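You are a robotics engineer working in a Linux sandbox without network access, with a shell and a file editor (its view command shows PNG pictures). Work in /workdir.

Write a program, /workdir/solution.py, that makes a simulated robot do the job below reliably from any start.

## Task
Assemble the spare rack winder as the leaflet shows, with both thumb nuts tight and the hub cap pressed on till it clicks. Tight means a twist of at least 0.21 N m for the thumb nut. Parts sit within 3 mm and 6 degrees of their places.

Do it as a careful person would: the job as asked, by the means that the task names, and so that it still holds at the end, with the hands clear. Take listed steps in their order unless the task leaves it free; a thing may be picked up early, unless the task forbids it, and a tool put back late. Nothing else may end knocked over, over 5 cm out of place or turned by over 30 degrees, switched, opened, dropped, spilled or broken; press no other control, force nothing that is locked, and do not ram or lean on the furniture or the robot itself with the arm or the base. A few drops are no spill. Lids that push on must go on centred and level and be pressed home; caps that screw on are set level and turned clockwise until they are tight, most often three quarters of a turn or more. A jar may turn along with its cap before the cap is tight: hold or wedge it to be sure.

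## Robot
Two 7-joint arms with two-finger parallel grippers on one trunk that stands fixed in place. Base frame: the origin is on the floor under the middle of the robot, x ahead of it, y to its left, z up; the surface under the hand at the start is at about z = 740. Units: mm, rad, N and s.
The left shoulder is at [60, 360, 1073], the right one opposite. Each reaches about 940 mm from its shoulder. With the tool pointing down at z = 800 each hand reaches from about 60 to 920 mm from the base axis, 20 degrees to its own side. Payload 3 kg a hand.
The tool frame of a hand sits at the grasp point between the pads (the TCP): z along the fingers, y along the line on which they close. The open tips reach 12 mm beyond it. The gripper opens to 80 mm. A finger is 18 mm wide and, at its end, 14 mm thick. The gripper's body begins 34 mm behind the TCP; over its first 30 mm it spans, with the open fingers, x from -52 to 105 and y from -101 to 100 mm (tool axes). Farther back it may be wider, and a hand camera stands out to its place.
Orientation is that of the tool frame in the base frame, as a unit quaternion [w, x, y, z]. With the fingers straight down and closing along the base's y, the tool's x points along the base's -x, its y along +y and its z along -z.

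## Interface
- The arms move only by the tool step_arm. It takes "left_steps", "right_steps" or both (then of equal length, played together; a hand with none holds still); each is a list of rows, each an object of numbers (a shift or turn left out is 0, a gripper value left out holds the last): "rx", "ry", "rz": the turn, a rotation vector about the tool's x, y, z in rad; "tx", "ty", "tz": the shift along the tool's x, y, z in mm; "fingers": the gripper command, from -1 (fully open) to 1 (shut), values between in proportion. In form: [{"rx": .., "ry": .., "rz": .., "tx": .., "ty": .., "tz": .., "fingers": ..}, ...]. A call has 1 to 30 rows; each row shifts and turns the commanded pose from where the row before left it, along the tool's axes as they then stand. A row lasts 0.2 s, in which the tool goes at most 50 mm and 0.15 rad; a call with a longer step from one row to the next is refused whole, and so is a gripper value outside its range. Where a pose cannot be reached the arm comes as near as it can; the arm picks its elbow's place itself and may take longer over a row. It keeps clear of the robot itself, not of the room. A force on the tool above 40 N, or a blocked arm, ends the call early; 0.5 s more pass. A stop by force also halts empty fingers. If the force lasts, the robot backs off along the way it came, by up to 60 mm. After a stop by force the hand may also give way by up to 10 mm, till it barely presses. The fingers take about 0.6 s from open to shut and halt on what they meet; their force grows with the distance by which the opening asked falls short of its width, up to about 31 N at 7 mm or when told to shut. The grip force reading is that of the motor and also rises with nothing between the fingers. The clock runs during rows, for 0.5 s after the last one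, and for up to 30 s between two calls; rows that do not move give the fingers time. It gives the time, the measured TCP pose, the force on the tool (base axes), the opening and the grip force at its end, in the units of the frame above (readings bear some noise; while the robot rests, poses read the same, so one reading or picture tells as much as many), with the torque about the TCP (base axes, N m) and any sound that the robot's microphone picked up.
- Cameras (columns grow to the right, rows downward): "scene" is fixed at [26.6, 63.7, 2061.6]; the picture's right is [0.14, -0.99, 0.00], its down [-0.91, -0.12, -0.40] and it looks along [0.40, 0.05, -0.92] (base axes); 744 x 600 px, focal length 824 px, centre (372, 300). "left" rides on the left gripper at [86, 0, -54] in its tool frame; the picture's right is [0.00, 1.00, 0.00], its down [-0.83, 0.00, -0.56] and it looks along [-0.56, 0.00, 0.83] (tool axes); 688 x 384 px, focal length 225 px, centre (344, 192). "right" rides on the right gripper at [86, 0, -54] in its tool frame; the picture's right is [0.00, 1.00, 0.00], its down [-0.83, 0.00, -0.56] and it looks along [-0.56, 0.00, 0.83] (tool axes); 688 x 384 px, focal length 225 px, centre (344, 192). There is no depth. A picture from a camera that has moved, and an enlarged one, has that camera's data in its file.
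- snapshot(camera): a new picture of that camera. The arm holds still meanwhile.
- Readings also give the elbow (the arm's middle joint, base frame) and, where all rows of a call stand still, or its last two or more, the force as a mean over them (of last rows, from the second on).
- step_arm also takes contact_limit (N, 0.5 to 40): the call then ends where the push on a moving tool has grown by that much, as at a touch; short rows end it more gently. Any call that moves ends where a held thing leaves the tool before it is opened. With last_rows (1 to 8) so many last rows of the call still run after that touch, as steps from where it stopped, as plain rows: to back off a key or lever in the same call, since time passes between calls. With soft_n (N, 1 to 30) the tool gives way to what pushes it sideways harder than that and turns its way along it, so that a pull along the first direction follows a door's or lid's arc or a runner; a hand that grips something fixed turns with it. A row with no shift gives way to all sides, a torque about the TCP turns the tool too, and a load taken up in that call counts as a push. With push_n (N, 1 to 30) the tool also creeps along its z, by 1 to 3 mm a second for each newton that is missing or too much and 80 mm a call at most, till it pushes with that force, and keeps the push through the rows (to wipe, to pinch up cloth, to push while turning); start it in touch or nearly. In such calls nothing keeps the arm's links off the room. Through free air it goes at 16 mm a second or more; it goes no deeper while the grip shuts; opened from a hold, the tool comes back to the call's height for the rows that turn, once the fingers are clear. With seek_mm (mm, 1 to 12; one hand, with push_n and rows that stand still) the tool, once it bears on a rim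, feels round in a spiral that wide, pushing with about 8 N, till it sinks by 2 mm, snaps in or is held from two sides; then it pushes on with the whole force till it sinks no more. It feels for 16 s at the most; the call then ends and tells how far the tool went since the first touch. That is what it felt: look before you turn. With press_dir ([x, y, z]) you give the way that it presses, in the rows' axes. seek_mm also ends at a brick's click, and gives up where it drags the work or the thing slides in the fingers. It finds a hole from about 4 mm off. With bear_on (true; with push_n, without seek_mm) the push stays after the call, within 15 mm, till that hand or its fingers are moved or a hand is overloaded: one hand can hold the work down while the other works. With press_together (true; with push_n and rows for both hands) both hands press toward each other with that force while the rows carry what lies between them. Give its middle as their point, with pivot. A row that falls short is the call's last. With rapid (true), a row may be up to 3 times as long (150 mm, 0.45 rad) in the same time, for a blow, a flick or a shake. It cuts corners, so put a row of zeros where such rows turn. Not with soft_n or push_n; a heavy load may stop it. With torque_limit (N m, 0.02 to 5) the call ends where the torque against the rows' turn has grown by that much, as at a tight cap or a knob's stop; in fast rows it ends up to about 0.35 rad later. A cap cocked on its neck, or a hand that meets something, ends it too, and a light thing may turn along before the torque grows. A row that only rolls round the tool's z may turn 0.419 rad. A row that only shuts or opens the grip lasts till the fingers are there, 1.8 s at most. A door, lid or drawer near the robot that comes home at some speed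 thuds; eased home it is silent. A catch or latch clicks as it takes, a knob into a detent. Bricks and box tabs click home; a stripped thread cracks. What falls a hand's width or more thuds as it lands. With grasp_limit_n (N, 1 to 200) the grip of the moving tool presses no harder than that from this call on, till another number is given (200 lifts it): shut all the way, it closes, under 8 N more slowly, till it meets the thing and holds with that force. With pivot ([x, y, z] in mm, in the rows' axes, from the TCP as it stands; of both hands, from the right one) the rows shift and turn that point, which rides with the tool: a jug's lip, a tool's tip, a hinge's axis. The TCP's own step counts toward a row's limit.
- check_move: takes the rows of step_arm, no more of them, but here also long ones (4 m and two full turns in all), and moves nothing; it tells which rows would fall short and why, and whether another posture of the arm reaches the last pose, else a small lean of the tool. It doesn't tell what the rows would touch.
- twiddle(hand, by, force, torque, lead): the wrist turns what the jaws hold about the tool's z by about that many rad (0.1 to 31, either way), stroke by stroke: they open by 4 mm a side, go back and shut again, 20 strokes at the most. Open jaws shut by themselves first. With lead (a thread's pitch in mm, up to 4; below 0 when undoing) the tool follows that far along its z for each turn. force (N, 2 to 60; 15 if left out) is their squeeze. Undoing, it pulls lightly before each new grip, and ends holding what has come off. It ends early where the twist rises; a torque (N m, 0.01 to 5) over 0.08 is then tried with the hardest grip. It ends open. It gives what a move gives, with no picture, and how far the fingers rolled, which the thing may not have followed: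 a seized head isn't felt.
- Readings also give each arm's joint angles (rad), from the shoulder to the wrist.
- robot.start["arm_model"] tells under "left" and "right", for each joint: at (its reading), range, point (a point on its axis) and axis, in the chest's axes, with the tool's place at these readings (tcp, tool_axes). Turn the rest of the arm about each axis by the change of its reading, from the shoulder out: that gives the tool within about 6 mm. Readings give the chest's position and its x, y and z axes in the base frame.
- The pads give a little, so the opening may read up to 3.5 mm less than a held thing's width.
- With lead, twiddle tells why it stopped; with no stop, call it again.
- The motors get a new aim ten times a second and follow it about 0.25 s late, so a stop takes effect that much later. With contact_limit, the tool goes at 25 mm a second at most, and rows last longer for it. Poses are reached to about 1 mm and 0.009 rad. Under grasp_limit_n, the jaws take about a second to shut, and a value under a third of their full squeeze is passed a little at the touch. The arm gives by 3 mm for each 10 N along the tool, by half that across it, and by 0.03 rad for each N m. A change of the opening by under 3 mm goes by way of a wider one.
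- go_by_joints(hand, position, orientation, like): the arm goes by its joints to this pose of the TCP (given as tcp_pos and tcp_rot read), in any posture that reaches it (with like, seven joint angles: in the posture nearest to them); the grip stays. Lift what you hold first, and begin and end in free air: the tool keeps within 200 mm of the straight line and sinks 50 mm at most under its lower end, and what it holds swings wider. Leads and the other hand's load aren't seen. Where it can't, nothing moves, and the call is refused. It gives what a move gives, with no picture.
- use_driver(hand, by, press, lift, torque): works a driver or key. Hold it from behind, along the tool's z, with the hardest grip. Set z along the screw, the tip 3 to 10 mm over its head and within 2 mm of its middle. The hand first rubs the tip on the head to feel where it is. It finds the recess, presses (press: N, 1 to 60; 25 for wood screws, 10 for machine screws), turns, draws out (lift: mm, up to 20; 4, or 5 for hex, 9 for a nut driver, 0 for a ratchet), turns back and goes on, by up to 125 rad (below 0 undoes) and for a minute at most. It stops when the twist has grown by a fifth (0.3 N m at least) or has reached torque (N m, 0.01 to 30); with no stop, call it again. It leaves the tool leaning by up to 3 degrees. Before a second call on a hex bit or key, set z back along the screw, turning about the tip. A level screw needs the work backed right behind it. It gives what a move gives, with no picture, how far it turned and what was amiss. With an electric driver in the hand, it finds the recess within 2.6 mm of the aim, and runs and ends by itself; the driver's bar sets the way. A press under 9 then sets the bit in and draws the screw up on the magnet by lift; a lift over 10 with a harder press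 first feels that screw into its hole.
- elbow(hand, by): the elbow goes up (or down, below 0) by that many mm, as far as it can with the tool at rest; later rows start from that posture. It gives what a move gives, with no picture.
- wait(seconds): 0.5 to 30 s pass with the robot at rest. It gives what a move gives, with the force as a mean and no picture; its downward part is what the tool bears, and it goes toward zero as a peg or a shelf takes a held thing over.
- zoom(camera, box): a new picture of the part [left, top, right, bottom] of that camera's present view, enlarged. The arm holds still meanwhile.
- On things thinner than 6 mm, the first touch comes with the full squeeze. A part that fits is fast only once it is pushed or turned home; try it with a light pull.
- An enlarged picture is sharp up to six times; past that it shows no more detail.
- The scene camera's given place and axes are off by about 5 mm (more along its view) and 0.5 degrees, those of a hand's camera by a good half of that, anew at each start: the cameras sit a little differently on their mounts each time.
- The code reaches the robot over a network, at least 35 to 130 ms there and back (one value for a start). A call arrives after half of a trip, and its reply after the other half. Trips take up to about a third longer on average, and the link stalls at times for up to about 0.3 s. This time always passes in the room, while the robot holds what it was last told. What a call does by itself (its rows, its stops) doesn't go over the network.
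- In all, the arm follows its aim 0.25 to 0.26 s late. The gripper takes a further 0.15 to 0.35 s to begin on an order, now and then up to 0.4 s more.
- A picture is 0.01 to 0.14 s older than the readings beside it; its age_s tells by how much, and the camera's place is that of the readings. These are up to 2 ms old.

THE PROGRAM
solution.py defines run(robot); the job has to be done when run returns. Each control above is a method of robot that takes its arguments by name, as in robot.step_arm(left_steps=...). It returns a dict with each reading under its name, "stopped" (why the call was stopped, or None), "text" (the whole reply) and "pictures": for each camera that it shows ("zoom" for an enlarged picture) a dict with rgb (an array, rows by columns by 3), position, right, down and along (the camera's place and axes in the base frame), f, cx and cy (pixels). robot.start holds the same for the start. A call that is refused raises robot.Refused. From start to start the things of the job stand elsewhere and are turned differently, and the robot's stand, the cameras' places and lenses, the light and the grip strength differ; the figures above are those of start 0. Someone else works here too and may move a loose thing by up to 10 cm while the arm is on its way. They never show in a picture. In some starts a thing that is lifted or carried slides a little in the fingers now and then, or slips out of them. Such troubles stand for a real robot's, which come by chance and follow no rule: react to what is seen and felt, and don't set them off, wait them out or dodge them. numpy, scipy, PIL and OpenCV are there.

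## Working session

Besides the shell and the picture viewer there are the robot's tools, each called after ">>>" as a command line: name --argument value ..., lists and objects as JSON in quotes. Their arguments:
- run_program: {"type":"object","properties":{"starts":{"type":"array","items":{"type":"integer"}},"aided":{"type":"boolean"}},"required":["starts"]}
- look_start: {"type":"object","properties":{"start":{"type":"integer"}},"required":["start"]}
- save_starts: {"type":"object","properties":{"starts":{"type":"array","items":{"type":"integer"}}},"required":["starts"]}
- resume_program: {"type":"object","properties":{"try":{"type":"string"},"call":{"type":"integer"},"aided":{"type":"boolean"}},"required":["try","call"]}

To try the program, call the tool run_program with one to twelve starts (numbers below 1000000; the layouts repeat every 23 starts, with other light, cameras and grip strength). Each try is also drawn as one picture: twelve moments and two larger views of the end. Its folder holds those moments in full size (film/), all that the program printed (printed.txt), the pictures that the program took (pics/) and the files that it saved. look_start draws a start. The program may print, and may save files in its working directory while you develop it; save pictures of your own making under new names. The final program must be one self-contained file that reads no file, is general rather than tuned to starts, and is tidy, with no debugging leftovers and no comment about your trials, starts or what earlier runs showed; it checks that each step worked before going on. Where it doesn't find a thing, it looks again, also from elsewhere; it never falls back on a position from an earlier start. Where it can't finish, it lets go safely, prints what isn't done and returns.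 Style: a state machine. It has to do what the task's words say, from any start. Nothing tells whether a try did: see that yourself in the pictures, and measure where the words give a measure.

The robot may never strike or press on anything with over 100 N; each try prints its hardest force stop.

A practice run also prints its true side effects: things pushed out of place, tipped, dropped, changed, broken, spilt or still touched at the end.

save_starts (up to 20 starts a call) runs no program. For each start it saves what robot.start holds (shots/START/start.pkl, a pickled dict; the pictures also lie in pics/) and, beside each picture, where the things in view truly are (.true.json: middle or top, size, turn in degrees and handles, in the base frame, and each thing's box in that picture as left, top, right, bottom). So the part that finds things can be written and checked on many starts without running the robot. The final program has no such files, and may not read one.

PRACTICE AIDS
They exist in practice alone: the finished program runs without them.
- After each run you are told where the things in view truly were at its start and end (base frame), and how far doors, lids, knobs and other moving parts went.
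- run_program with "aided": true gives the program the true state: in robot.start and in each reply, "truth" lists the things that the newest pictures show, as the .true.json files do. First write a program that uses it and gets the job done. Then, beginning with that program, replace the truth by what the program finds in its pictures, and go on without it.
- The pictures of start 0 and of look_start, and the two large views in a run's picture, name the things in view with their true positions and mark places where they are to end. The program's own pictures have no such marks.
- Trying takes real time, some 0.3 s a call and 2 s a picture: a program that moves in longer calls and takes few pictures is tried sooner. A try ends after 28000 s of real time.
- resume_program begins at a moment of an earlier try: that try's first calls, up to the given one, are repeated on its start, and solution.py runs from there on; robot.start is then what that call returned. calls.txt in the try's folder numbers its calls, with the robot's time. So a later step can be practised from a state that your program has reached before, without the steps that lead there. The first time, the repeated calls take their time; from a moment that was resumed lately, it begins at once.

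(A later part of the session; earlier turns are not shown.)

>>> run_program --starts '[330,331,332,333,334,335,336,337,338,339,345,352]' --aided false

```text
start 330: the program ran to its end; ended at 1107 s after 715 calls; force stops 0; side effects: none; picture: runs/034_start330/film.png
truly, at the start (base frame, mm): wire drum middle [536.0, 196.0, 756.0], turned -10.0 degrees; wire drum middle [749.0, 189.0, 756.0], turned 12.0 degrees; large gear middle [734.0, 349.0, 758.0], turned 7.0 degrees; ratchet wheel middle [475.0, 94.0, 753.0], turned -144.0 degrees; small gear middle [739.0, -20.0, 750.0], turned -92.0 degrees; pawl middle [551.0, 293.0, 759.0], turned 108.0 degrees; spacer sleeve middle [517.0, -15.0, 764.0], turned 146.0 degrees; spacer sleeve middle [743.0, -61.0, 764.0], turned -169.0 degrees; cover plate middle [713.0, -240.0, 761.0], turned -90.0 degrees; crank handle middle [585.0, -332.0, 758.0], turned -165.0 degrees; thumb nut middle [601.0, -140.0, 756.0], turned 37.0 degrees; thumb nut middle [499.0, 34.0, 747.0], turned 175.0 degrees; hub cap middle [452.0, -164.0, 748.0], turned 30.0 degrees; beige parts board middle [643.0, -240.0, 755.0], turned -90.0 degrees; winder wall plate middle [618.0, 20.0, 792.0], turned -90.0 degrees; yellow t-shirt middle [706.0, -484.0, 776.0]
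truly, at the end (base frame, mm): wire drum middle [621.0, 38.0, 755.0], turned -22.0 degrees; wire drum middle [621.0, 38.0, 769.0], turned -62.0 degrees; large gear middle [621.0, 37.0, 785.0], turned -54.0 degrees; ratchet wheel middle [621.0, -8.0, 761.0], turned -164.0 degrees; small gear middle [620.0, -7.0, 784.0], turned -85.0 degrees; pawl middle [594.0, -23.0, 758.0], turned -108.0 degrees; spacer sleeve middle [621.0, 89.0, 772.0], turned 143.0 degrees; spacer sleeve middle [620.0, -55.0, 772.0], turned -138.0 degrees; cover plate middle [621.0, 18.0, 799.0], turned -90.0 degrees; crank handle middle [646.0, -39.0, 837.0], turned -50.0 degrees; thumb nut middle [620.0, -55.0, 811.0], turned 28.0 degrees; thumb nut middle [621.0, 89.0, 811.0], turned 157.0 degrees; hub cap middle [621.0, -8.0, 842.0], turned 36.0 degrees; red t-shirt middle [690.0, 524.0, 776.0]; yellow t-shirt middle [706.0, -484.0, 776.0]; blue wash tub middle [698.0, -488.0, 762.0], turned 90.0 degrees
In place: ratchet wheel on the shaft.
In place: pawl on the pin.
In place: wire drum on the axle.
In place: wire drum on the axle.
In place: large gear on the axle.
In place: small gear on the shaft.
In place: spacer sleeve on the left stud.
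carry: the right arm was stopped: stopped in row 8 (right hand): the held thing left the tool; the commanded pose is now the measured one
The spacer sleeve has slipped out of the fingers.
carry: the right arm was stopped: stopped in row 10 (right hand): the held thing left the tool; the commanded pose is now the measured one
The spacer sleeve has slipped out of the fingers.
The spacer sleeve on the right stud does not show.
In place: spacer sleeve on the right stud.
In place: pawl on the pin.
In place: cover plate on the sleeves.
In place: thumb nut on the left stud.
In place: thumb nut on the right stud.
In place: crank handle on the shaft.
In place: hub cap on the shaft.
In place: crank handle on the shaft.
In place: pawl on the pin.

start 331: the program ran to its end; ended at 981 s after 606 calls; force stops 0; side effects: none; picture: runs/034_start331/film.png
truly, at the start (base frame, mm): wire drum middle [513.0, 139.0, 747.0], turned -51.0 degrees; wire drum middle [648.0, 297.0, 756.0], turned 61.0 degrees; large gear middle [793.0, 308.0, 758.0], turned -90.0 degrees; ratchet wheel middle [829.0, 29.0, 753.0], turned -175.0 degrees; small gear middle [628.0, -6.0, 750.0], turned -123.0 degrees; pawl middle [792.0, 190.0, 759.0], turned 159.0 degrees; spacer sleeve middle [664.0, -168.0, 773.0], turned 99.0 degrees; spacer sleeve middle [606.0, -291.0, 764.0], turned -69.0 degrees; cover plate middle [813.0, -290.0, 761.0], turned -90.0 degrees; crank handle middle [612.0, -199.0, 754.0], turned 1.0 degrees; thumb nut middle [755.0, -179.0, 756.0], turned -14.0 degrees; thumb nut middle [613.0, -129.0, 747.0], turned -8.0 degrees; hub cap middle [698.0, -212.0, 757.0], turned -85.0 degrees; green parts board middle [743.0, 230.0, 744.0], turned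 -90.0 degrees; beige parts board middle [743.0, -290.0, 755.0], turned -90.0 degrees; winder wall plate middle [718.0, -30.0, 792.0], turned -90.0 degrees
truly, at the end (base frame, mm): wire drum middle [717.0, -9.0, 769.0], turned -82.0 degrees; wire drum middle [717.0, -9.0, 755.0], turned 48.0 degrees; large gear middle [717.0, -9.0, 785.0], turned -131.0 degrees; ratchet wheel middle [717.0, -54.0, 761.0], turned 175.0 degrees; small gear middle [717.0, -54.0, 784.0], turned -132.0 degrees; pawl middle [691.0, -70.0, 758.0], turned -109.0 degrees; spacer sleeve middle [717.0, 43.0, 772.0], turned 135.0 degrees; spacer sleeve middle [717.0, -101.0, 772.0], turned -56.0 degrees; cover plate middle [717.0, -29.0, 799.0], turned -90.0 degrees; crank handle middle [743.0, -85.0, 837.0], turned -50.0 degrees; thumb nut middle [717.0, -101.0, 811.0], turned -24.0 degrees; thumb nut middle [717.0, 43.0, 811.0], turned -29.0 degrees; hub cap middle [717.0, -54.0, 842.0], turned -71.0 degrees
In place: ratchet wheel on the shaft.
In place: pawl on the pin.
In place: wire drum on the axle.
In place: wire drum on the axle.
In place: large gear on the axle.
In place: small gear on the shaft.
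In place: spacer sleeve on the left stud.
In place: spacer sleeve on the right stud.
In place: pawl on the pin.
In place: cover plate on the sleeves.
In place: thumb nut on the left stud.
In place: thumb nut on the right stud.
In place: crank handle on the shaft.
In place: hub cap on the shaft.
In place: crank handle on the shaft.
In place: pawl on the pin.

start 332: the program ran to its end; ended at 1065 s after 675 calls; force stops 0; side effects: none; picture: runs/034_start332/film.png
truly, at the start (base frame, mm): wire drum middle [668.0, 216.0, 756.0], turned 113.0 degrees; wire drum middle [536.0, 201.0, 747.0], turned -135.0 degrees; large gear middle [599.0, 314.0, 749.0], turned -36.0 degrees; ratchet wheel middle [580.0, 55.0, 753.0], turned 150.0 degrees; small gear middle [617.0, 114.0, 750.0], turned 40.0 degrees; pawl middle [805.0, -24.0, 750.0], turned 165.0 degrees; spacer sleeve middle [590.0, -210.0, 764.0], turned 62.0 degrees; spacer sleeve middle [588.0, -368.0, 764.0], turned -151.0 degrees; cover plate middle [813.0, -240.0, 761.0], turned -90.0 degrees; crank handle middle [736.0, -235.0, 758.0], turned 177.0 degrees; thumb nut middle [593.0, -129.0, 747.0], turned 78.0 degrees; thumb nut middle [876.0, -277.0, 747.0], turned -117.0 degrees; hub cap middle [641.0, 20.0, 748.0], turned -44.0 degrees; beige parts board middle [743.0, -240.0, 755.0], turned -90.0 degrees; green parts board middle [743.0, 280.0, 744.0], turned -90.0 degrees; winder wall plate middle [718.0, 20.0, 792.0], turned -90.0 degrees
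truly, at the end (base frame, mm): wire drum middle [717.0, 39.0, 755.0], turned 96.0 degrees; wire drum middle [718.0, 40.0, 769.0], turned -134.0 degrees; large gear middle [718.0, 40.0, 785.0], turned -50.0 degrees; ratchet wheel middle [717.0, -5.0, 761.0], turned 137.0 degrees; small gear middle [718.0, -6.0, 784.0], turned 37.0 degrees; pawl middle [691.0, -20.0, 758.0], turned -111.0 degrees; spacer sleeve middle [717.0, 92.0, 772.0], turned 86.0 degrees; spacer sleeve middle [717.0, -52.0, 772.0], turned -141.0 degrees; cover plate middle [717.0, 20.0, 799.0], turned -90.0 degrees; crank handle middle [742.0, -37.0, 837.0], turned -51.0 degrees; thumb nut middle [718.0, 91.0, 811.0], turned 72.0 degrees; thumb nut middle [717.0, -53.0, 811.0], turned -125.0 degrees; hub cap middle [717.0, -6.0, 842.0], turned -51.0 degrees
In place: ratchet wheel on the shaft.
carry: the right arm was stopped: stopped in row 9 (right hand): the held thing left the tool; the commanded pose is now the measured one
The pawl has slipped out of the fingers.
In place: pawl on the pin.
In place: wire drum on the axle.
In place: wire drum on the axle.
In place: large gear on the axle.
In place: small gear on the shaft.
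In place: spacer sleeve on the left stud.
In place: spacer sleeve on the right stud.
In place: pawl on the pin.
In place: cover plate on the sleeves.
In place: thumb nut on the left stud.
In place: thumb nut on the right stud.
In place: crank handle on the shaft.
In place: hub cap on the shaft.
In place: crank handle on the shaft.
In place: pawl on the pin.

start 333: the program ran to its end; ended at 1361 s after 831 calls; force stops 0; side effects: none; picture: runs/034_start333/film.png
truly, at the start (base frame, mm): wire drum middle [582.0, 408.0, 756.0], turned 165.0 degrees; wire drum middle [511.0, 132.0, 747.0], turned -33.0 degrees; large gear middle [690.0, 454.0, 758.0], turned -90.0 degrees; ratchet wheel middle [779.0, 388.0, 753.0], turned -123.0 degrees; small gear middle [586.0, 285.0, 759.0], turned 63.0 degrees; pawl middle [384.0, 380.0, 750.0], turned 9.0 degrees; spacer sleeve middle [747.0, 45.0, 764.0], turned -73.0 degrees; spacer sleeve middle [762.0, -165.0, 764.0], turned 61.0 degrees; cover plate middle [713.0, -140.0, 761.0], turned -90.0 degrees; crank handle middle [582.0, -250.0, 758.0], turned -157.0 degrees; thumb nut middle [714.0, 143.0, 747.0], turned 165.0 degrees; thumb nut middle [524.0, -155.0, 751.0], turned -151.0 degrees; hub cap middle [478.0, -61.0, 748.0], turned -6.0 degrees; beige parts board middle [643.0, -140.0, 755.0], turned -90.0 degrees; yellow t-shirt middle [706.0, -384.0, 776.0]; green parts board middle [640.0, 376.0, 744.0], turned -90.0 degrees
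truly, at the end (base frame, mm): wire drum middle [617.0, 146.0, 755.0], turned 132.0 degrees; wire drum middle [617.0, 146.0, 769.0], turned -64.0 degrees; large gear middle [617.0, 146.0, 785.0], turned -122.0 degrees; ratchet wheel middle [616.0, 101.0, 761.0], turned -150.0 degrees; small gear middle [616.0, 100.0, 784.0], turned 31.0 degrees; pawl middle [590.0, 86.0, 758.0], turned -113.0 degrees; spacer sleeve middle [618.0, 198.0, 772.0], turned -46.0 degrees; spacer sleeve middle [615.0, 54.0, 772.0], turned 66.0 degrees; cover plate middle [617.0, 126.0, 799.0], turned -92.0 degrees; crank handle middle [641.0, 69.0, 837.0], turned -52.0 degrees; thumb nut middle [618.0, 198.0, 811.0], turned 156.0 degrees; thumb nut middle [615.0, 54.0, 811.0], turned -3.0 degrees; hub cap middle [616.0, 101.0, 842.0], turned 19.0 degrees; green parts board middle [640.0, 376.0, 744.0], turned -90.0 degrees; red t-shirt middle [690.0, 624.0, 776.0]; yellow t-shirt middle [706.0, -384.0, 776.0]
The ratchet wheel does not show under the hand.
The ratchet wheel is not where it seemed to be.
In place: ratchet wheel on the shaft.
In place: pawl on the pin.
In place: wire drum on the axle.
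In place: wire drum on the axle.
In place: large gear on the axle.
In place: small gear on the shaft.
In place: spacer sleeve on the left stud.
carry: the right arm was stopped: stopped in row 13 (right hand): the held thing left the tool; the commanded pose is now the measured one
The spacer sleeve has slipped out of the fingers.
The spacer sleeve on the right stud does not show.
The spacer sleeve is not where it seemed to be.
In place: spacer sleeve on the right stud.
In place: pawl on the pin.
In place: cover plate on the sleeves.
In place: thumb nut on the left stud.
carry: the left arm was stopped: stopped in row 17 (left hand): the held thing left the tool; the commanded pose is now the measured one
The thumb nut has slipped out of the fingers.
The fingers did not close on the thumb nut.
In place: thumb nut on the right stud.
In place: crank handle on the shaft.
In place: hub cap on the shaft.
In place: crank handle on the shaft.
In place: pawl on the pin.

start 334: the program ran to its end; ended at 1261 s after 721 calls; force stops 0; side effects: none; picture: runs/034_start334/film.png
truly, at the start (base frame, mm): wire drum middle [786.0, 322.0, 756.0], turned 83.0 degrees; wire drum middle [586.0, 344.0, 747.0], turned -95.0 degrees; large gear middle [883.0, 456.0, 755.0], turned 95.0 degrees; ratchet wheel middle [834.0, 177.0, 753.0], turned -121.0 degrees; small gear middle [843.0, 382.0, 759.0], turned -64.0 degrees; pawl middle [834.0, 53.0, 750.0], turned -39.0 degrees; spacer sleeve middle [588.0, 118.0, 764.0], turned -78.0 degrees; spacer sleeve middle [604.0, -140.0, 748.0], turned -92.0 degrees; cover plate middle [813.0, -140.0, 761.0], turned -90.0 degrees; crank handle middle [738.0, -79.0, 784.0], turned -90.0 degrees; thumb nut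 middle [621.0, -68.0, 749.0], turned -134.0 degrees; thumb nut middle [829.0, -21.0, 756.0], turned -30.0 degrees; hub cap middle [558.0, -156.0, 748.0], turned -15.0 degrees; beige parts board middle [743.0, -140.0, 755.0], turned -90.0 degrees; yellow t-shirt middle [806.0, -384.0, 776.0]; green parts board middle [747.0, 373.0, 744.0], turned -90.0 degrees
truly, at the end (base frame, mm): wire drum middle [717.0, 142.0, 769.0], turned 67.0 degrees; wire drum middle [717.0, 142.0, 755.0], turned -112.0 degrees; large gear middle [717.0, 142.0, 785.0], turned 72.0 degrees; ratchet wheel middle [717.0, 97.0, 761.0], turned -120.0 degrees; small gear middle [717.0, 97.0, 784.0], turned -87.0 degrees; pawl middle [690.0, 82.0, 758.0], turned -112.0 degrees; spacer sleeve middle [718.0, 194.0, 772.0], turned -80.0 degrees; spacer sleeve middle [715.0, 50.0, 772.0], turned 152.0 degrees; cover plate middle [717.0, 122.0, 799.0], turned -91.0 degrees; crank handle middle [742.0, 65.0, 837.0], turned -51.0 degrees; thumb nut middle [716.0, 50.0, 811.0], turned -129.0 degrees; thumb nut middle [718.0, 194.0, 811.0], turned -40.0 degrees; hub cap middle [717.0, 97.0, 842.0], turned 11.0 degrees
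In place: ratchet wheel on the shaft.
In place: pawl on the pin.
In place: wire drum on the axle.
In place: wire drum on the axle.
The large gear is pushed to where it can be gripped.
The large gear is not where it seemed to be.
In place: large gear on the axle.
In place: small gear on the shaft.
In place: spacer sleeve on the left stud.
In place: spacer sleeve on the right stud.
In place: pawl on the pin.
In place: cover plate on the sleeves.
In place: thumb nut on the left stud.
In place: thumb nut on the right stud.
In place: crank handle on the shaft.
In place: hub cap on the shaft.
In place: crank handle on the shaft.
In place: pawl on the pin.

start 335: the program ran to its end; ended at 1037 s after 631 calls; force stops 0; side effects: none; picture: runs/034_start335/film.png
truly, at the start (base frame, mm): wire drum middle [763.0, 433.0, 756.0], turned 155.0 degrees; wire drum middle [490.0, 435.0, 747.0], turned 100.0 degrees; large gear middle [553.0, 346.0, 754.0], turned 15.0 degrees; ratchet wheel middle [787.0, 165.0, 753.0], turned 105.0 degrees; small gear middle [858.0, 371.0, 750.0], turned -62.0 degrees; pawl middle [516.0, 279.0, 750.0], turned 175.0 degrees; spacer sleeve middle [855.0, -187.0, 764.0], turned -51.0 degrees; spacer sleeve middle [782.0, -253.0, 773.0], turned 83.0 degrees; cover plate middle [763.0, -140.0, 761.0], turned -90.0 degrees; crank handle middle [578.0, -164.0, 755.0], turned 163.0 degrees; thumb nut middle [769.0, 64.0, 747.0], turned 15.0 degrees; thumb nut middle [515.0, 186.0, 747.0], turned -63.0 degrees; hub cap middle [496.0, -235.0, 748.0], turned 179.0 degrees; winder wall plate middle [668.0, 120.0, 792.0], turned -90.0 degrees; green parts board middle [693.0, 380.0, 744.0], turned -90.0 degrees; beige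 parts board middle [693.0, -140.0, 755.0], turned -90.0 degrees
truly, at the end (base frame, mm): wire drum middle [667.0, 141.0, 769.0], turned 169.0 degrees; wire drum middle [666.0, 141.0, 755.0], turned 72.0 degrees; large gear middle [667.0, 141.0, 785.0], turned -40.0 degrees; ratchet wheel middle [666.0, 96.0, 761.0], turned 79.0 degrees; small gear middle [666.0, 96.0, 784.0], turned -85.0 degrees; pawl middle [639.0, 82.0, 758.0], turned -110.0 degrees; spacer sleeve middle [667.0, 194.0, 772.0], turned -54.0 degrees; spacer sleeve middle [665.0, 50.0, 772.0], turned 143.0 degrees; cover plate middle [666.0, 121.0, 799.0], turned -91.0 degrees; crank handle middle [691.0, 65.0, 837.0], turned -50.0 degrees; thumb nut middle [665.0, 49.0, 811.0], turned -10.0 degrees; thumb nut middle [667.0, 193.0, 811.0], turned -97.0 degrees; hub cap middle [666.0, 96.0, 842.0], turned -151.0 degrees; green parts board middle [693.0, 380.0, 744.0], turned -90.0 degrees
In place: ratchet wheel on the shaft.
In place: pawl on the pin.
In place: wire drum on the axle.
In place: wire drum on the axle.
In place: large gear on the axle.
In place: small gear on the shaft.
In place: spacer sleeve on the left stud.
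In place: spacer sleeve on the right stud.
In place: pawl on the pin.
In place: cover plate on the sleeves.
In place: thumb nut on the left stud.
In place: thumb nut on the right stud.
In place: crank handle on the shaft.
In place: hub cap on the shaft.
In place: crank handle on the shaft.
In place: pawl on the pin.

start 336: the program ran to its end; ended at 1110 s after 678 calls; force stops 0; side effects: none; picture: runs/034_start336/film.png
truly, at the start (base frame, mm): wire drum middle [545.0, 274.0, 747.0], turned 25.0 degrees; wire drum middle [563.0, 382.0, 747.0], turned -96.0 degrees; large gear middle [848.0, 374.0, 758.0], turned 101.0 degrees; ratchet wheel middle [686.0, 343.0, 762.0], turned -173.0 degrees; small gear middle [575.0, 144.0, 750.0], turned -144.0 degrees; pawl middle [835.0, 73.0, 750.0], turned 167.0 degrees; spacer sleeve middle [665.0, -162.0, 773.0], turned -40.0 degrees; spacer sleeve middle [675.0, -200.0, 773.0], turned 26.0 degrees; cover plate middle [813.0, -190.0, 761.0], turned -90.0 degrees; crank handle middle [608.0, 53.0, 750.0], turned -58.0 degrees; thumb nut middle [726.0, -236.0, 756.0], turned -26.0 degrees; thumb nut middle [582.0, -79.0, 747.0], turned -100.0 degrees; hub cap middle [822.0, -12.0, 748.0], turned -171.0 degrees; beige parts board middle [743.0, -190.0, 755.0], turned -90.0 degrees; green parts board middle [743.0, 330.0, 744.0], turned -90.0 degrees; yellow t-shirt middle [806.0, -434.0, 776.0]
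truly, at the end (base frame, mm): wire drum middle [718.0, 92.0, 769.0], turned 26.0 degrees; wire drum middle [718.0, 92.0, 755.0], turned -124.0 degrees; large gear middle [718.0, 93.0, 785.0], turned 79.0 degrees; ratchet wheel middle [718.0, 48.0, 761.0], turned 166.0 degrees; small gear middle [717.0, 48.0, 784.0], turned -139.0 degrees; pawl middle [691.0, 33.0, 758.0], turned -110.0 degrees; spacer sleeve middle [718.0, 144.0, 772.0], turned -60.0 degrees; spacer sleeve middle [716.0, 1.0, 772.0], turned 38.0 degrees; cover plate middle [717.0, 72.0, 799.0], turned -91.0 degrees; crank handle middle [743.0, 17.0, 837.0], turned -50.0 degrees; thumb nut middle [717.0, 1.0, 811.0], turned -20.0 degrees; thumb nut middle [718.0, 145.0, 811.0], turned -97.0 degrees; hub cap middle [717.0, 48.0, 842.0], turned -156.0 degrees
In place: ratchet wheel on the shaft.
In place: pawl on the pin.
In place: wire drum on the axle.
In place: wire drum on the axle.
In place: large gear on the axle.
In place: small gear on the shaft.
In place: spacer sleeve on the left stud.
In place: spacer sleeve on the right stud.
In place: pawl on the pin.
In place: cover plate on the sleeves.
In place: thumb nut on the left stud.
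In place: thumb nut on the right stud.
The hub cap is moved to a free spot first.
carry: the crank handle is no longer in the fingers
The crank handle has slipped out of the fingers.
recover: the left arm was stopped: stopped in row 1 (left hand): the held thing left the tool; the commanded pose is now the measured one
In place: crank handle on the shaft.
In place: hub cap on the shaft.
In place: crank handle on the shaft.
In place: pawl on the pin.

start 337: the program ran to its end; ended at 1253 s after 784 calls; force stops 0; side effects: none; picture: runs/034_start337/film.png
truly, at the start (base frame, mm): wire drum middle [614.0, 301.0, 756.0], turned -94.0 degrees; wire drum middle [727.0, 195.0, 747.0], turned -137.0 degrees; large gear middle [698.0, 293.0, 758.0], turned -174.0 degrees; ratchet wheel middle [475.0, 252.0, 753.0], turned 49.0 degrees; small gear middle [521.0, 65.0, 750.0], turned -40.0 degrees; pawl middle [718.0, 362.0, 759.0], turned 34.0 degrees; spacer sleeve middle [762.0, -244.0, 764.0], turned 140.0 degrees; spacer sleeve middle [762.0, -167.0, 764.0], turned 107.0 degrees; cover plate middle [713.0, -140.0, 761.0], turned -90.0 degrees; crank handle middle [646.0, 17.0, 753.0], turned -166.0 degrees; thumb nut middle [449.0, -172.0, 747.0], turned -19.0 degrees; thumb nut middle [541.0, -31.0, 756.0], turned -13.0 degrees; hub cap middle [586.0, -57.0, 757.0], turned -76.0 degrees; winder wall plate middle [618.0, 120.0, 792.0], turned -90.0 degrees; beige parts board middle [643.0, -140.0, 755.0], turned -90.0 degrees; green parts board middle [643.0, 380.0, 744.0], turned -90.0 degrees
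truly, at the end (base frame, mm): wire drum middle [614.0, 141.0, 755.0], turned -106.0 degrees; wire drum middle [614.0, 141.0, 769.0], turned -63.0 degrees; large gear middle [614.0, 141.0, 785.0], turned 169.0 degrees; ratchet wheel middle [614.0, 96.0, 761.0], turned 31.0 degrees; small gear middle [613.0, 96.0, 784.0], turned -25.0 degrees; pawl middle [587.0, 81.0, 758.0], turned -111.0 degrees; spacer sleeve middle [613.0, 49.0, 772.0], turned -113.0 degrees; spacer sleeve middle [614.0, 193.0, 772.0], turned 113.0 degrees; cover plate middle [614.0, 121.0, 799.0], turned -90.0 degrees; crank handle middle [638.0, 64.0, 837.0], turned -51.0 degrees; thumb nut middle [613.0, 49.0, 811.0], turned -18.0 degrees; thumb nut middle [614.0, 193.0, 811.0], turned -10.0 degrees; hub cap middle [613.0, 96.0, 842.0], turned -175.0 degrees; green parts board middle [643.0, 380.0, 744.0], turned -90.0 degrees; red t-shirt middle [690.0, 624.0, 776.0]; yellow t-shirt middle [706.0, -384.0, 776.0]
In place: ratchet wheel on the shaft.
In place: pawl on the pin.
In place: wire drum on the axle.
In place: wire drum on the axle.
In place: large gear on the axle.
In place: small gear on the shaft.
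In place: spacer sleeve on the left stud.
In place: spacer sleeve on the right stud.
In place: pawl on the pin.
The crank handle is moved to a free spot first.
In place: cover plate on the sleeves.
In place: thumb nut on the left stud.
In place: thumb nut on the right stud.
In place: crank handle on the shaft.
carry: the left arm was stopped: stopped in row 11 (left hand): the held thing left the tool; the commanded pose is now the measured one
The hub cap has slipped out of the fingers.
The hub cap on the shaft does not show.
In place: hub cap on the shaft.
In place: crank handle on the shaft.
In place: pawl on the pin.

start 338: the program ran to its end; ended at 1154 s after 684 calls; force stops 0; side effects: none; picture: runs/034_start338/film.png
truly, at the start (base frame, mm): wire drum middle [619.0, 360.0, 756.0], turned 59.0 degrees; wire drum middle [521.0, 280.0, 753.0], turned -112.0 degrees; large gear middle [776.0, 329.0, 755.0], turned 150.0 degrees; ratchet wheel middle [750.0, 9.0, 753.0], turned -11.0 degrees; small gear middle [687.0, 343.0, 759.0], turned 142.0 degrees; pawl middle [769.0, 205.0, 750.0], turned 103.0 degrees; spacer sleeve middle [482.0, -215.0, 764.0], turned -39.0 degrees; spacer sleeve middle [703.0, -54.0, 764.0], turned -145.0 degrees; cover plate middle [713.0, -240.0, 761.0], turned -90.0 degrees; crank handle middle [700.0, 148.0, 754.0], turned 159.0 degrees; thumb nut middle [504.0, -34.0, 747.0], turned -164.0 degrees; thumb nut middle [460.0, -130.0, 747.0], turned 105.0 degrees; hub cap middle [535.0, -281.0, 757.0], turned -138.0 degrees; beige parts board middle [643.0, -240.0, 755.0], turned -90.0 degrees; green parts board middle [643.0, 280.0, 744.0], turned -90.0 degrees; winder wall plate middle [618.0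, 20.0, 792.0], turned -90.0 degrees
truly, at the end (base frame, mm): wire drum middle [620.0, 40.0, 769.0], turned -25.0 degrees; wire drum middle [620.0, 39.0, 755.0], turned 178.0 degrees; large gear middle [620.0, 40.0, 785.0], turned 113.0 degrees; ratchet wheel middle [619.0, -5.0, 761.0], turned -14.0 degrees; small gear middle [619.0, -6.0, 784.0], turned 89.0 degrees; pawl middle [592.0, -20.0, 758.0], turned -112.0 degrees; spacer sleeve middle [617.0, -53.0, 772.0], turned -50.0 degrees; spacer sleeve middle [622.0, 91.0, 772.0], turned -123.0 degrees; cover plate middle [619.0, 19.0, 799.0], turned -92.0 degrees; crank handle middle [643.0, -38.0, 837.0], turned -52.0 degrees; thumb nut middle [622.0, 91.0, 811.0], turned 170.0 degrees; thumb nut middle [618.0, -53.0, 811.0], turned 80.0 degrees; hub cap middle [619.0, -6.0, 842.0], turned -122.0 degrees; red t-shirt middle [690.0, 524.0, 776.0]; yellow t-shirt middle [706.0, -484.0, 776.0]; white wash tub middle [698.0, 528.0, 762.0], turned 90.0 degrees
In place: ratchet wheel on the shaft.
In place: pawl on the pin.
grasp: the left arm was stopped: stopped in row 4 (left hand): the held thing left the tool; the commanded pose is now the measured one
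The wire drum has slipped out of the fingers.
carry: the left arm was stopped: stopped in row 19 (left hand): the held thing left the tool; the commanded pose is now the measured one
The wire drum has slipped out of the fingers.
In place: wire drum on the axle.
In place: wire drum on the axle.
In place: large gear on the axle.
In place: small gear on the shaft.
In place: spacer sleeve on the left stud.
In place: spacer sleeve on the right stud.
In place: pawl on the pin.
In place: cover plate on the sleeves.
In place: thumb nut on the left stud.
In place: thumb nut on the right stud.
In place: crank handle on the shaft.
In place: hub cap on the shaft.
In place: crank handle on the shaft.
In place: pawl on the pin.

start 339: the program ran to its end; ended at 1137 s after 721 calls; force stops 0; side effects: none; picture: runs/034_start339/film.png
truly, at the start (base frame, mm): wire drum middle [635.0, 340.0, 756.0], turned -148.0 degrees; wire drum middle [586.0, 133.0, 747.0], turned 58.0 degrees; large gear middle [656.0, 245.0, 758.0], turned 94.0 degrees; ratchet wheel middle [599.0, 55.0, 753.0], turned -24.0 degrees; small gear middle [769.0, 217.0, 759.0], turned 41.0 degrees; pawl middle [535.0, 288.0, 750.0], turned 148.0 degrees; spacer sleeve middle [660.0, -126.0, 773.0], turned -109.0 degrees; spacer sleeve middle [455.0, -219.0, 764.0], turned 133.0 degrees; cover plate middle [813.0, -240.0, 761.0], turned -90.0 degrees; crank handle middle [807.0, 77.0, 750.0], turned -85.0 degrees; thumb nut middle [570.0, -344.0, 747.0], turned -110.0 degrees; thumb nut middle [905.0, -292.0, 747.0], turned -163.0 degrees; hub cap middle [577.0, -60.0, 748.0], turned 135.0 degrees; beige parts board middle [743.0, -240.0, 755.0], turned -90.0 degrees; green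 parts board middle [743.0, 280.0, 744.0], turned -90.0 degrees; yellow t-shirt middle [806.0, -484.0, 776.0]
truly, at the end (base frame, mm): wire drum middle [720.0, 45.0, 755.0], turned -164.0 degrees; wire drum middle [719.0, 45.0, 769.0], turned 59.0 degrees; large gear middle [720.0, 45.0, 785.0], turned 78.0 degrees; ratchet wheel middle [719.0, -1.0, 761.0], turned -29.0 degrees; small gear middle [719.0, -1.0, 784.0], turned 33.0 degrees; pawl middle [692.0, -15.0, 758.0], turned -110.0 degrees; spacer sleeve middle [721.0, 96.0, 772.0], turned -103.0 degrees; spacer sleeve middle [718.0, -47.0, 772.0], turned -148.0 degrees; cover plate middle [719.0, 25.0, 799.0], turned -91.0 degrees; crank handle middle [744.0, -32.0, 837.0], turned -51.0 degrees; thumb nut middle [718.0, -47.0, 811.0], turned -111.0 degrees; thumb nut middle [720.0, 97.0, 811.0], turned -147.0 degrees; hub cap middle [719.0, 0.0, 842.0], turned 143.0 degrees
carry: the ratchet wheel is no longer in the fingers
The ratchet wheel has slipped out of the fingers.
recover: the right arm was stopped: stopped in row 1 (right hand): the held thing left the tool; the commanded pose is now the measured one
In place: ratchet wheel on the shaft.
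The pawl does not show under the hand.
The pawl is not where it seemed to be.
In place: pawl on the pin.
In place: wire drum on the axle.
In place: wire drum on the axle.
In place: large gear on the axle.
In place: small gear on the shaft.
In place: spacer sleeve on the left stud.
In place: spacer sleeve on the right stud.
In place: pawl on the pin.
In place: cover plate on the sleeves.
In place: thumb nut on the left stud.
In place: thumb nut on the right stud.
In place: crank handle on the shaft.
In place: hub cap on the shaft.
In place: crank handle on the shaft.
In place: pawl on the pin.

start 345: the program ran to its end; ended at 790 s after 369 calls; force stops 0; side effects: none; picture: runs/034_start345/film.png
truly, at the start (base frame, mm): wire drum middle [583.0, 420.0, 756.0], turned -90.0 degrees; wire drum middle [462.0, 91.0, 747.0], turned -70.0 degrees; large gear middle [438.0, 378.0, 749.0], turned 172.0 degrees; ratchet wheel middle [485.0, 225.0, 753.0], turned -115.0 degrees; small gear middle [667.0, 339.0, 759.0], turned 50.0 degrees; pawl middle [710.0, 68.0, 750.0], turned -88.0 degrees; spacer sleeve middle [500.0, -20.0, 764.0], turned 40.0 degrees; spacer sleeve middle [489.0, -82.0, 764.0], turned -28.0 degrees; cover plate middle [713.0, -190.0, 761.0], turned -90.0 degrees; crank handle middle [590.0, -113.0, 758.0], turned -101.0 degrees; thumb nut middle [773.0, 84.0, 747.0], turned 169.0 degrees; thumb nut middle [440.0, -170.0, 747.0], turned -66.0 degrees; hub cap middle [707.0, -63.0, 757.0], turned 68.0 degrees; beige parts board middle [643.0, -190.0, 755.0], turned -90.0 degrees; winder wall plate middle [618.0, 70.0, 792.0], turned -90.0 degrees; green parts board middle [643.0, 330.0, 744.0], turned -90.0 degrees
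truly, at the end (base frame, mm): wire drum middle [618.0, 91.0, 755.0], turned 30.0 degrees; wire drum middle [619.0, 90.0, 769.0], turned -85.0 degrees; large gear middle [618.0, 91.0, 785.0], turned 146.0 degrees; ratchet wheel middle [619.0, 45.0, 761.0], turned -133.0 degrees; small gear middle [628.0, 129.0, 758.0], turned -38.0 degrees; pawl middle [591.0, 30.0, 758.0], turned -108.0 degrees; spacer sleeve middle [500.0, -20.0, 764.0], turned 40.0 degrees; spacer sleeve middle [489.0, -82.0, 764.0], turned -28.0 degrees; cover plate middle [713.0, -190.0, 761.0], turned -90.0 degrees; crank handle middle [590.0, -113.0, 758.0], turned -101.0 degrees; thumb nut middle [773.0, 84.0, 747.0], turned 169.0 degrees; thumb nut middle [440.0, -170.0, 747.0], turned -66.0 degrees; hub cap middle [707.0, -63.0, 757.0], turned 68.0 degrees; red t-shirt middle [690.0, 574.0, 776.0]; yellow t-shirt middle [706.0, -434.0, 776.0]; white wash tub middle [698.0, 578.0, 762.0], turned 90.0 degrees
In place: ratchet wheel on the shaft.
In place: pawl on the pin.
In place: wire drum on the axle.
In place: wire drum on the axle.
In place: large gear on the axle.
carry: the left arm was stopped: stopped in row 14 (left hand): the held thing left the tool; the commanded pose is now the measured one
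The small gear has slipped out of the fingers.
The small gear on the shaft does not show.
The small gear is pushed to where it can be gripped.
The small gear is not where it seemed to be.
make_room: there is no way to take the small gear
make_room: there is no way to take the small gear
make_room: there is no way to take the small gear
make_room: there is no way to take the small gear
make_room: there is no way to take the small gear
make_room: there is no way to take the small gear
make_room: there is no way to take the small gear
make_room: there is no way to take the small gear
make_room: there is no way to take the small gear
make_room: there is no way to take the small gear
Not done: small gear on the shaft.
Not done: spacer sleeve on the left stud.
Not done: spacer sleeve on the right stud.
Not done: cover plate on the sleeves.
Not done: thumb nut on the left stud.
Not done: thumb nut on the right stud.
Not done: crank handle on the shaft.
Not done: hub cap on the shaft.

start 352: the program ran to its end; ended at 1290 s after 740 calls; force stops 0; side effects: none; picture: runs/034_start352/film.png
truly, at the start (base frame, mm): wire drum middle [750.0, 252.0, 756.0], turned 136.0 degrees; wire drum middle [587.0, 319.0, 747.0], turned 113.0 degrees; large gear middle [918.0, 381.0, 749.0], turned -142.0 degrees; ratchet wheel middle [581.0, 21.0, 753.0], turned 133.0 degrees; small gear middle [602.0, 155.0, 750.0], turned -153.0 degrees; pawl middle [828.0, 182.0, 745.0], turned -3.0 degrees; spacer sleeve middle [831.0, 79.0, 764.0], turned 90.0 degrees; spacer sleeve middle [599.0, -68.0, 764.0], turned 161.0 degrees; cover plate middle [813.0, -190.0, 761.0], turned -90.0 degrees; crank handle middle [619.0, -226.0, 754.0], turned 36.0 degrees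; thumb nut middle [674.0, -78.0, 756.0], turned -67.0 degrees; thumb nut middle [775.0, -71.0, 756.0], turned 92.0 degrees; hub cap middle [759.0, -204.0, 757.0], turned -99.0 degrees; green parts board middle [743.0, 330.0, 744.0], turned -90.0 degrees; winder wall plate middle [718.0, 70.0, 792.0], turned -90.0 degrees; beige parts board middle [743.0, -190.0, 755.0], turned -90.0 degrees
truly, at the end (base frame, mm): wire drum middle [718.0, 95.0, 769.0], turned 122.0 degrees; wire drum middle [718.0, 95.0, 755.0], turned 66.0 degrees; large gear middle [718.0, 95.0, 785.0], turned -156.0 degrees; ratchet wheel middle [718.0, 50.0, 761.0], turned 138.0 degrees; small gear middle [718.0, 51.0, 784.0], turned -161.0 degrees; pawl middle [691.0, 35.0, 758.0], turned -109.0 degrees; spacer sleeve middle [717.0, 147.0, 772.0], turned 88.0 degrees; spacer sleeve middle [718.0, 4.0, 772.0], turned -138.0 degrees; cover plate middle [717.0, 75.0, 799.0], turned -90.0 degrees; crank handle middle [743.0, 19.0, 837.0], turned -51.0 degrees; thumb nut middle [718.0, 4.0, 811.0], turned -88.0 degrees; thumb nut middle [717.0, 148.0, 811.0], turned 23.0 degrees; hub cap middle [718.0, 51.0, 842.0], turned -70.0 degrees
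In place: ratchet wheel on the shaft.
The pawl is pushed to where it can be gripped.
The pawl is pushed to where it can be gripped.
The fingers did not close on the pawl.
The pawl is not where it seemed to be.
In place: pawl on the pin.
In place: wire drum on the axle.
In place: wire drum on the axle.
The large gear is pushed to where it can be gripped.
In place: large gear on the axle.
In place: small gear on the shaft.
In place: spacer sleeve on the left stud.
In place: spacer sleeve on the right stud.
In place: pawl on the pin.
In place: cover plate on the sleeves.
In place: thumb nut on the left stud.
In place: thumb nut on the right stud.
In place: crank handle on the shaft.
In place: hub cap on the shaft.
In place: crank handle on the shaft.
In place: pawl on the pin.
```

View /workdir/runs/034_start345/film.png

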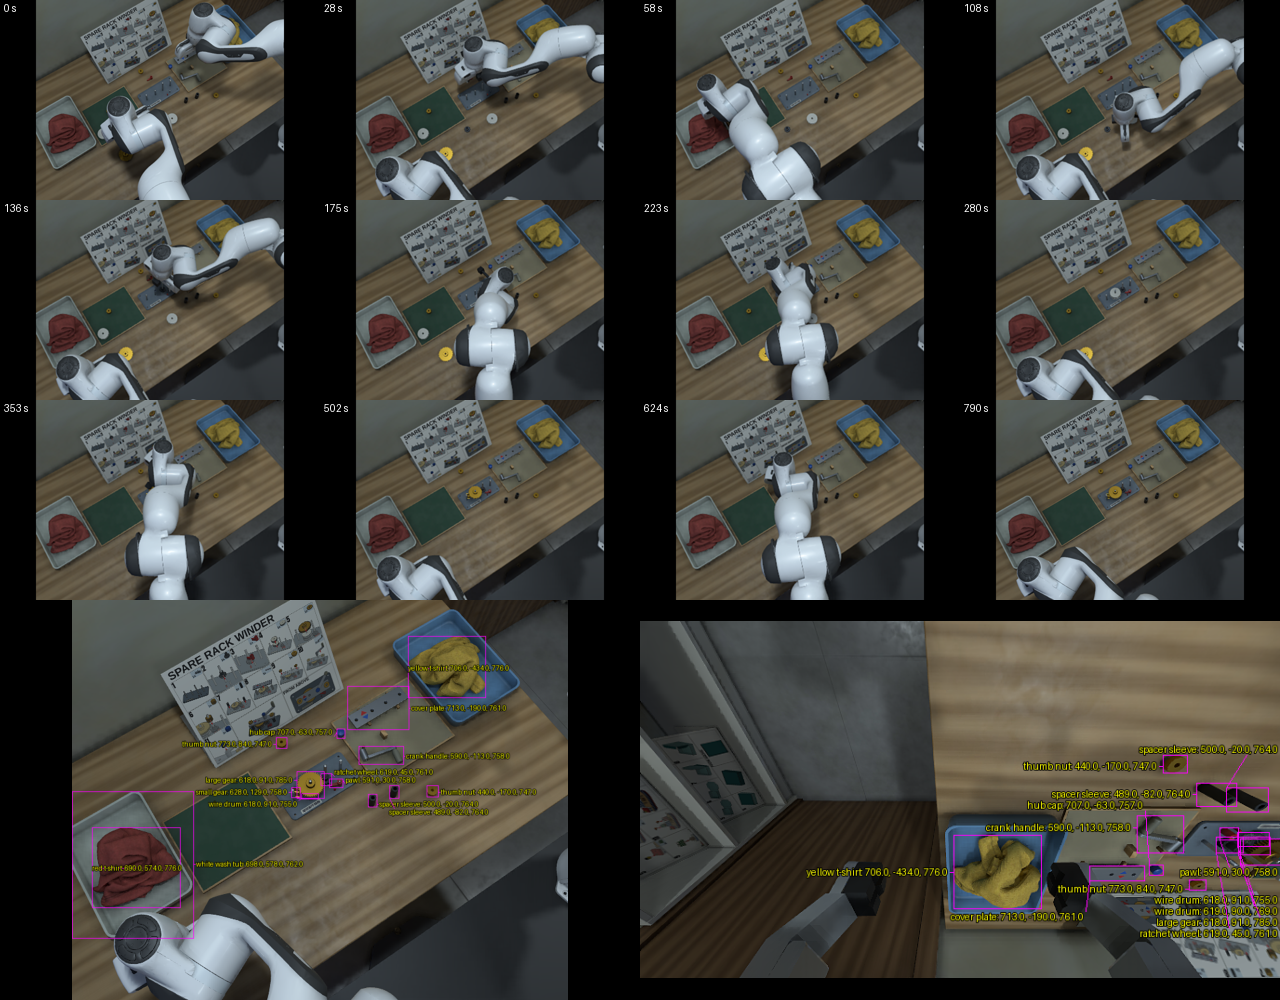

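View /workdir/runs/034_start352/film.png

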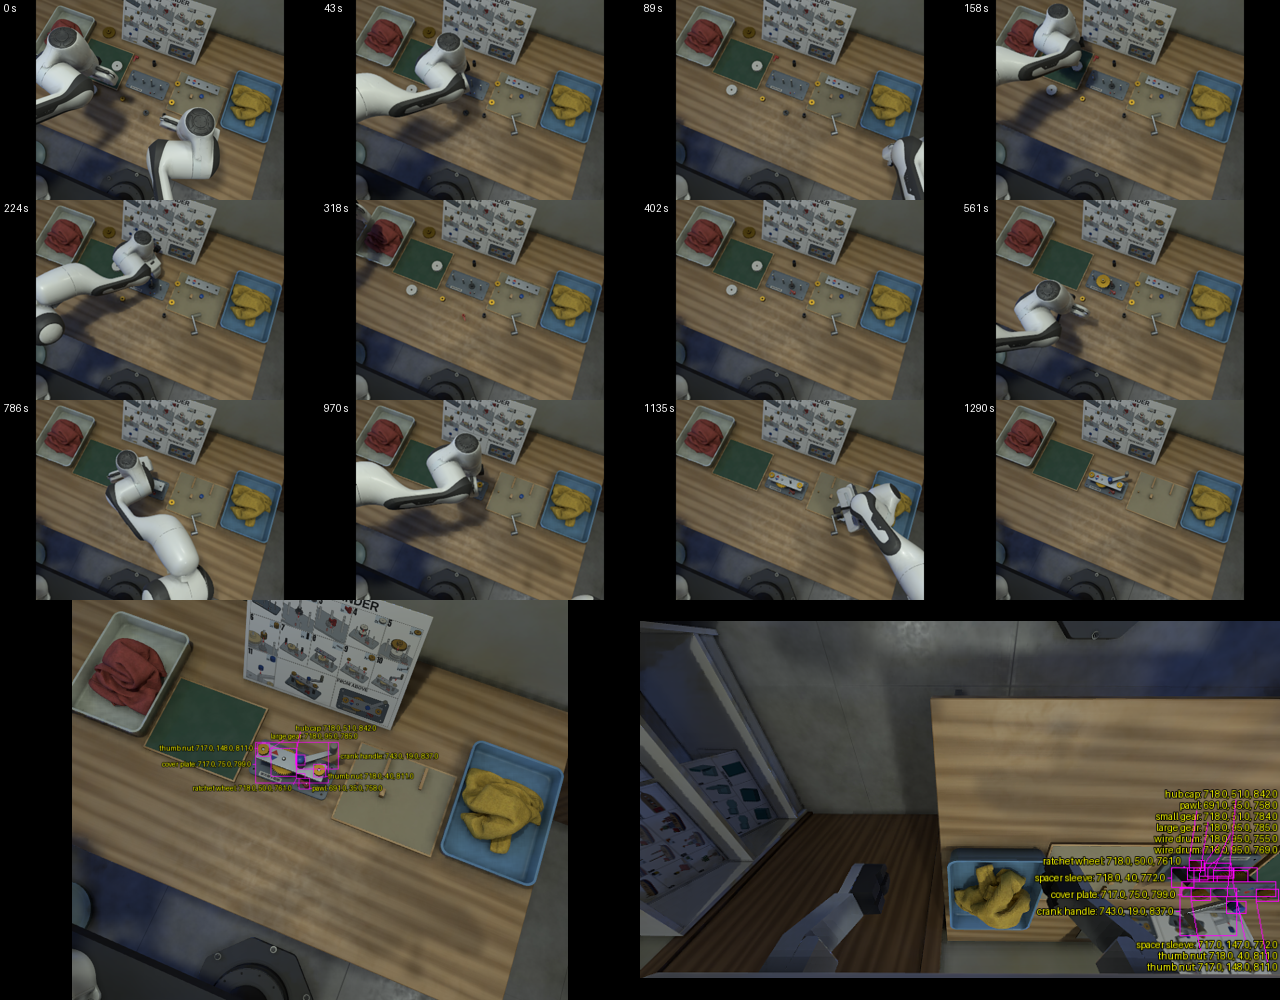

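```bash
cd /workdir; ls runs/034_start345; ls runs/034_start345/pics | tail -30; tail -70 runs/034_start345/calls.txt | cut -c1-200
```

```text
calls.txt
film
film.png
pics
printed.txt
solution.py
372_zoom.json
372_zoom.png
373_zoom.json
373_zoom.png
375_zoom.json
375_zoom.png
382_zoom.json
382_zoom.png
383_zoom.json
383_zoom.png
385_zoom.json
385_zoom.png
392_zoom.json
392_zoom.png
393_zoom.json
393_zoom.png
395_zoom.json
395_zoom.png
401_zoom.json
401_zoom.png
402_zoom.json
402_zoom.png
404_zoom.json
404_zoom.png
411_zoom.json
411_zoom.png
412_zoom.json
412_zoom.png
414_zoom.json
414_zoom.png
300 564.2 s step_arm
301 564.3 s zoom
302 564.4 s zoom
303 567.6 s step_arm
304 567.7 s zoom
305 583.2 s wait
306 584.4 s step_arm
307 586.4 s step_arm
308 588.8 s go_by_joints
309 592.9 s step_arm
310 593.0 s zoom
311 593.0 s zoom
312 595.7 s step_arm
313 595.8 s zoom
314 613.2 s wait
315 614.4 s step_arm
316 616.4 s step_arm
317 619.0 s go_by_joints
318 623.9 s step_arm
319 624.0 s zoom
320 624.1 s zoom
321 627.3 s step_arm
322 627.4 s zoom
323 642.7 s wait
324 643.9 s step_arm
325 645.8 s step_arm
326 648.2 s go_by_joints
327 652.3 s step_arm
328 652.3 s zoom
329 652.4 s zoom
330 655.2 s step_arm
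331 655.3 s zoom
332 671.3 s wait
333 672.5 s step_arm
334 674.4 s step_arm
335 676.6 s go_by_joints
336 681.1 s step_arm
337 681.1 s zoom
338 681.2 s zoom
339 683.9 s step_arm
340 684.0 s zoom
341 699.0 s wait
342 700.2 s step_arm
343 702.1 s step_arm
344 704.8 s go_by_joints
345 709.7 s step_arm
346 709.8 s zoom
347 709.9 s zoom
348 713.2 s step_arm
349 713.2 s zoom
350 728.2 s wait
351 729.4 s step_arm
352 731.4 s step_arm
353 733.8 s go_by_joints
354 737.9 s step_arm
355 738.0 s zoom
356 738.0 s zoom
357 740.8 s step_arm
358 740.8 s zoom
359 757.0 s wait
360 758.2 s step_arm
361 760.2 s step_arm
362 762.2 s go_by_joints
363 766.4 s step_arm
364 766.5 s zoom
365 766.6 s zoom
366 769.9 s step_arm
367 769.9 s zoom
368 784.7 s step_arm
369 789.8 s step_arm
```

```bash
cd /workdir && ls runs/034_start345/pics/*.png | tail -52 | xargs -n1 basename | tr '\n' ' '; python - <<'E'
from PIL import Image, ImageDraw
import glob
fs=sorted(glob.glob('runs/034_start345/pics/*.png'))
fs=fs[-52:-27]
W=320;H=240
M=Image.new('RGB',(W*5,H*5))
for i,f in enumerate(fs):
    im=Image.open(f).convert('RGB'); im.thumbnail((W,H)); ImageDraw.Draw(im).text((3,3),f.split('/')[-1],fill=(255,255,0)); M.paste(im,((i%5)*W,(i//5)*H))
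M.save('v/m345.png')
E
sed -n 225,275p runs/034_start345/calls.txt | tr '\n' ';'
```

```text
265_right.png 267_right.png 270_right.png 272_right.png 275_zoom.png 276_zoom.png 278_zoom.png 282_zoom.png 291_zoom.png 293_zoom.png 295_left.png 297_left.png 299_left.png 301_left.png 303_left.png 305_left.png 309_right.png 311_right.png 313_right.png 315_right.png 317_right.png 319_right.png 323_zoom.png 324_zoom.png 326_zoom.png 333_zoom.png 334_zoom.png 336_zoom.png 343_zoom.png 344_zoom.png 346_zoom.png 353_zoom.png 354_zoom.png 356_zoom.png 363_zoom.png 364_zoom.png 366_zoom.png 372_zoom.png 373_zoom.png 375_zoom.png 382_zoom.png 383_zoom.png 385_zoom.png 392_zoom.png 393_zoom.png 395_zoom.png 401_zoom.png 402_zoom.png 404_zoom.png 411_zoom.png 412_zoom.png 414_zoom.png 225 382.2 s step_arm;226 382.3 s snapshot;227 384.5 s step_arm;228 384.6 s snapshot;229 387.8 s step_arm;230 387.9 s snapshot;231 390.9 s step_arm;232 391.0 s snapshot;233 393.2 s step_arm;234 393.2 s snapshot;235 395.4 s step_arm;236 395.5 s snapshot;237 405.2 s step_arm;238 408.9 s step_arm;239 409.0 s zoom;240 409.1 s zoom;241 411.8 s step_arm;242 411.8 s zoom;243 429.2 s check_move;244 433.8 s step_arm;245 433.9 s zoom;246 435.0 s step_arm;247 438.0 s step_arm;248 443.4 s step_arm;249 444.3 s step_arm;250 446.5 s step_arm;251 447.7 s step_arm;252 452.1 s step_arm;253 452.2 s zoom;254 455.1 s step_arm;255 455.1 s zoom;256 460.8 s step_arm;257 460.9 s snapshot;258 463.1 s step_arm;259 463.2 s snapshot;260 465.4 s step_arm;261 465.5 s snapshot;262 468.1 s step_arm;263 468.1 s snapshot;264 470.4 s step_arm;265 470.4 s snapshot;266 472.6 s step_arm;267 472.7 s snapshot;268 476.4 s step_arm;269 480.4 s step_arm;270 480.5 s snapshot;271 482.7 s step_arm;272 482.7 s snapshot;273 485.5 s step_arm;274 485.6 s snapshot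;275 488.6 s step_arm;
```

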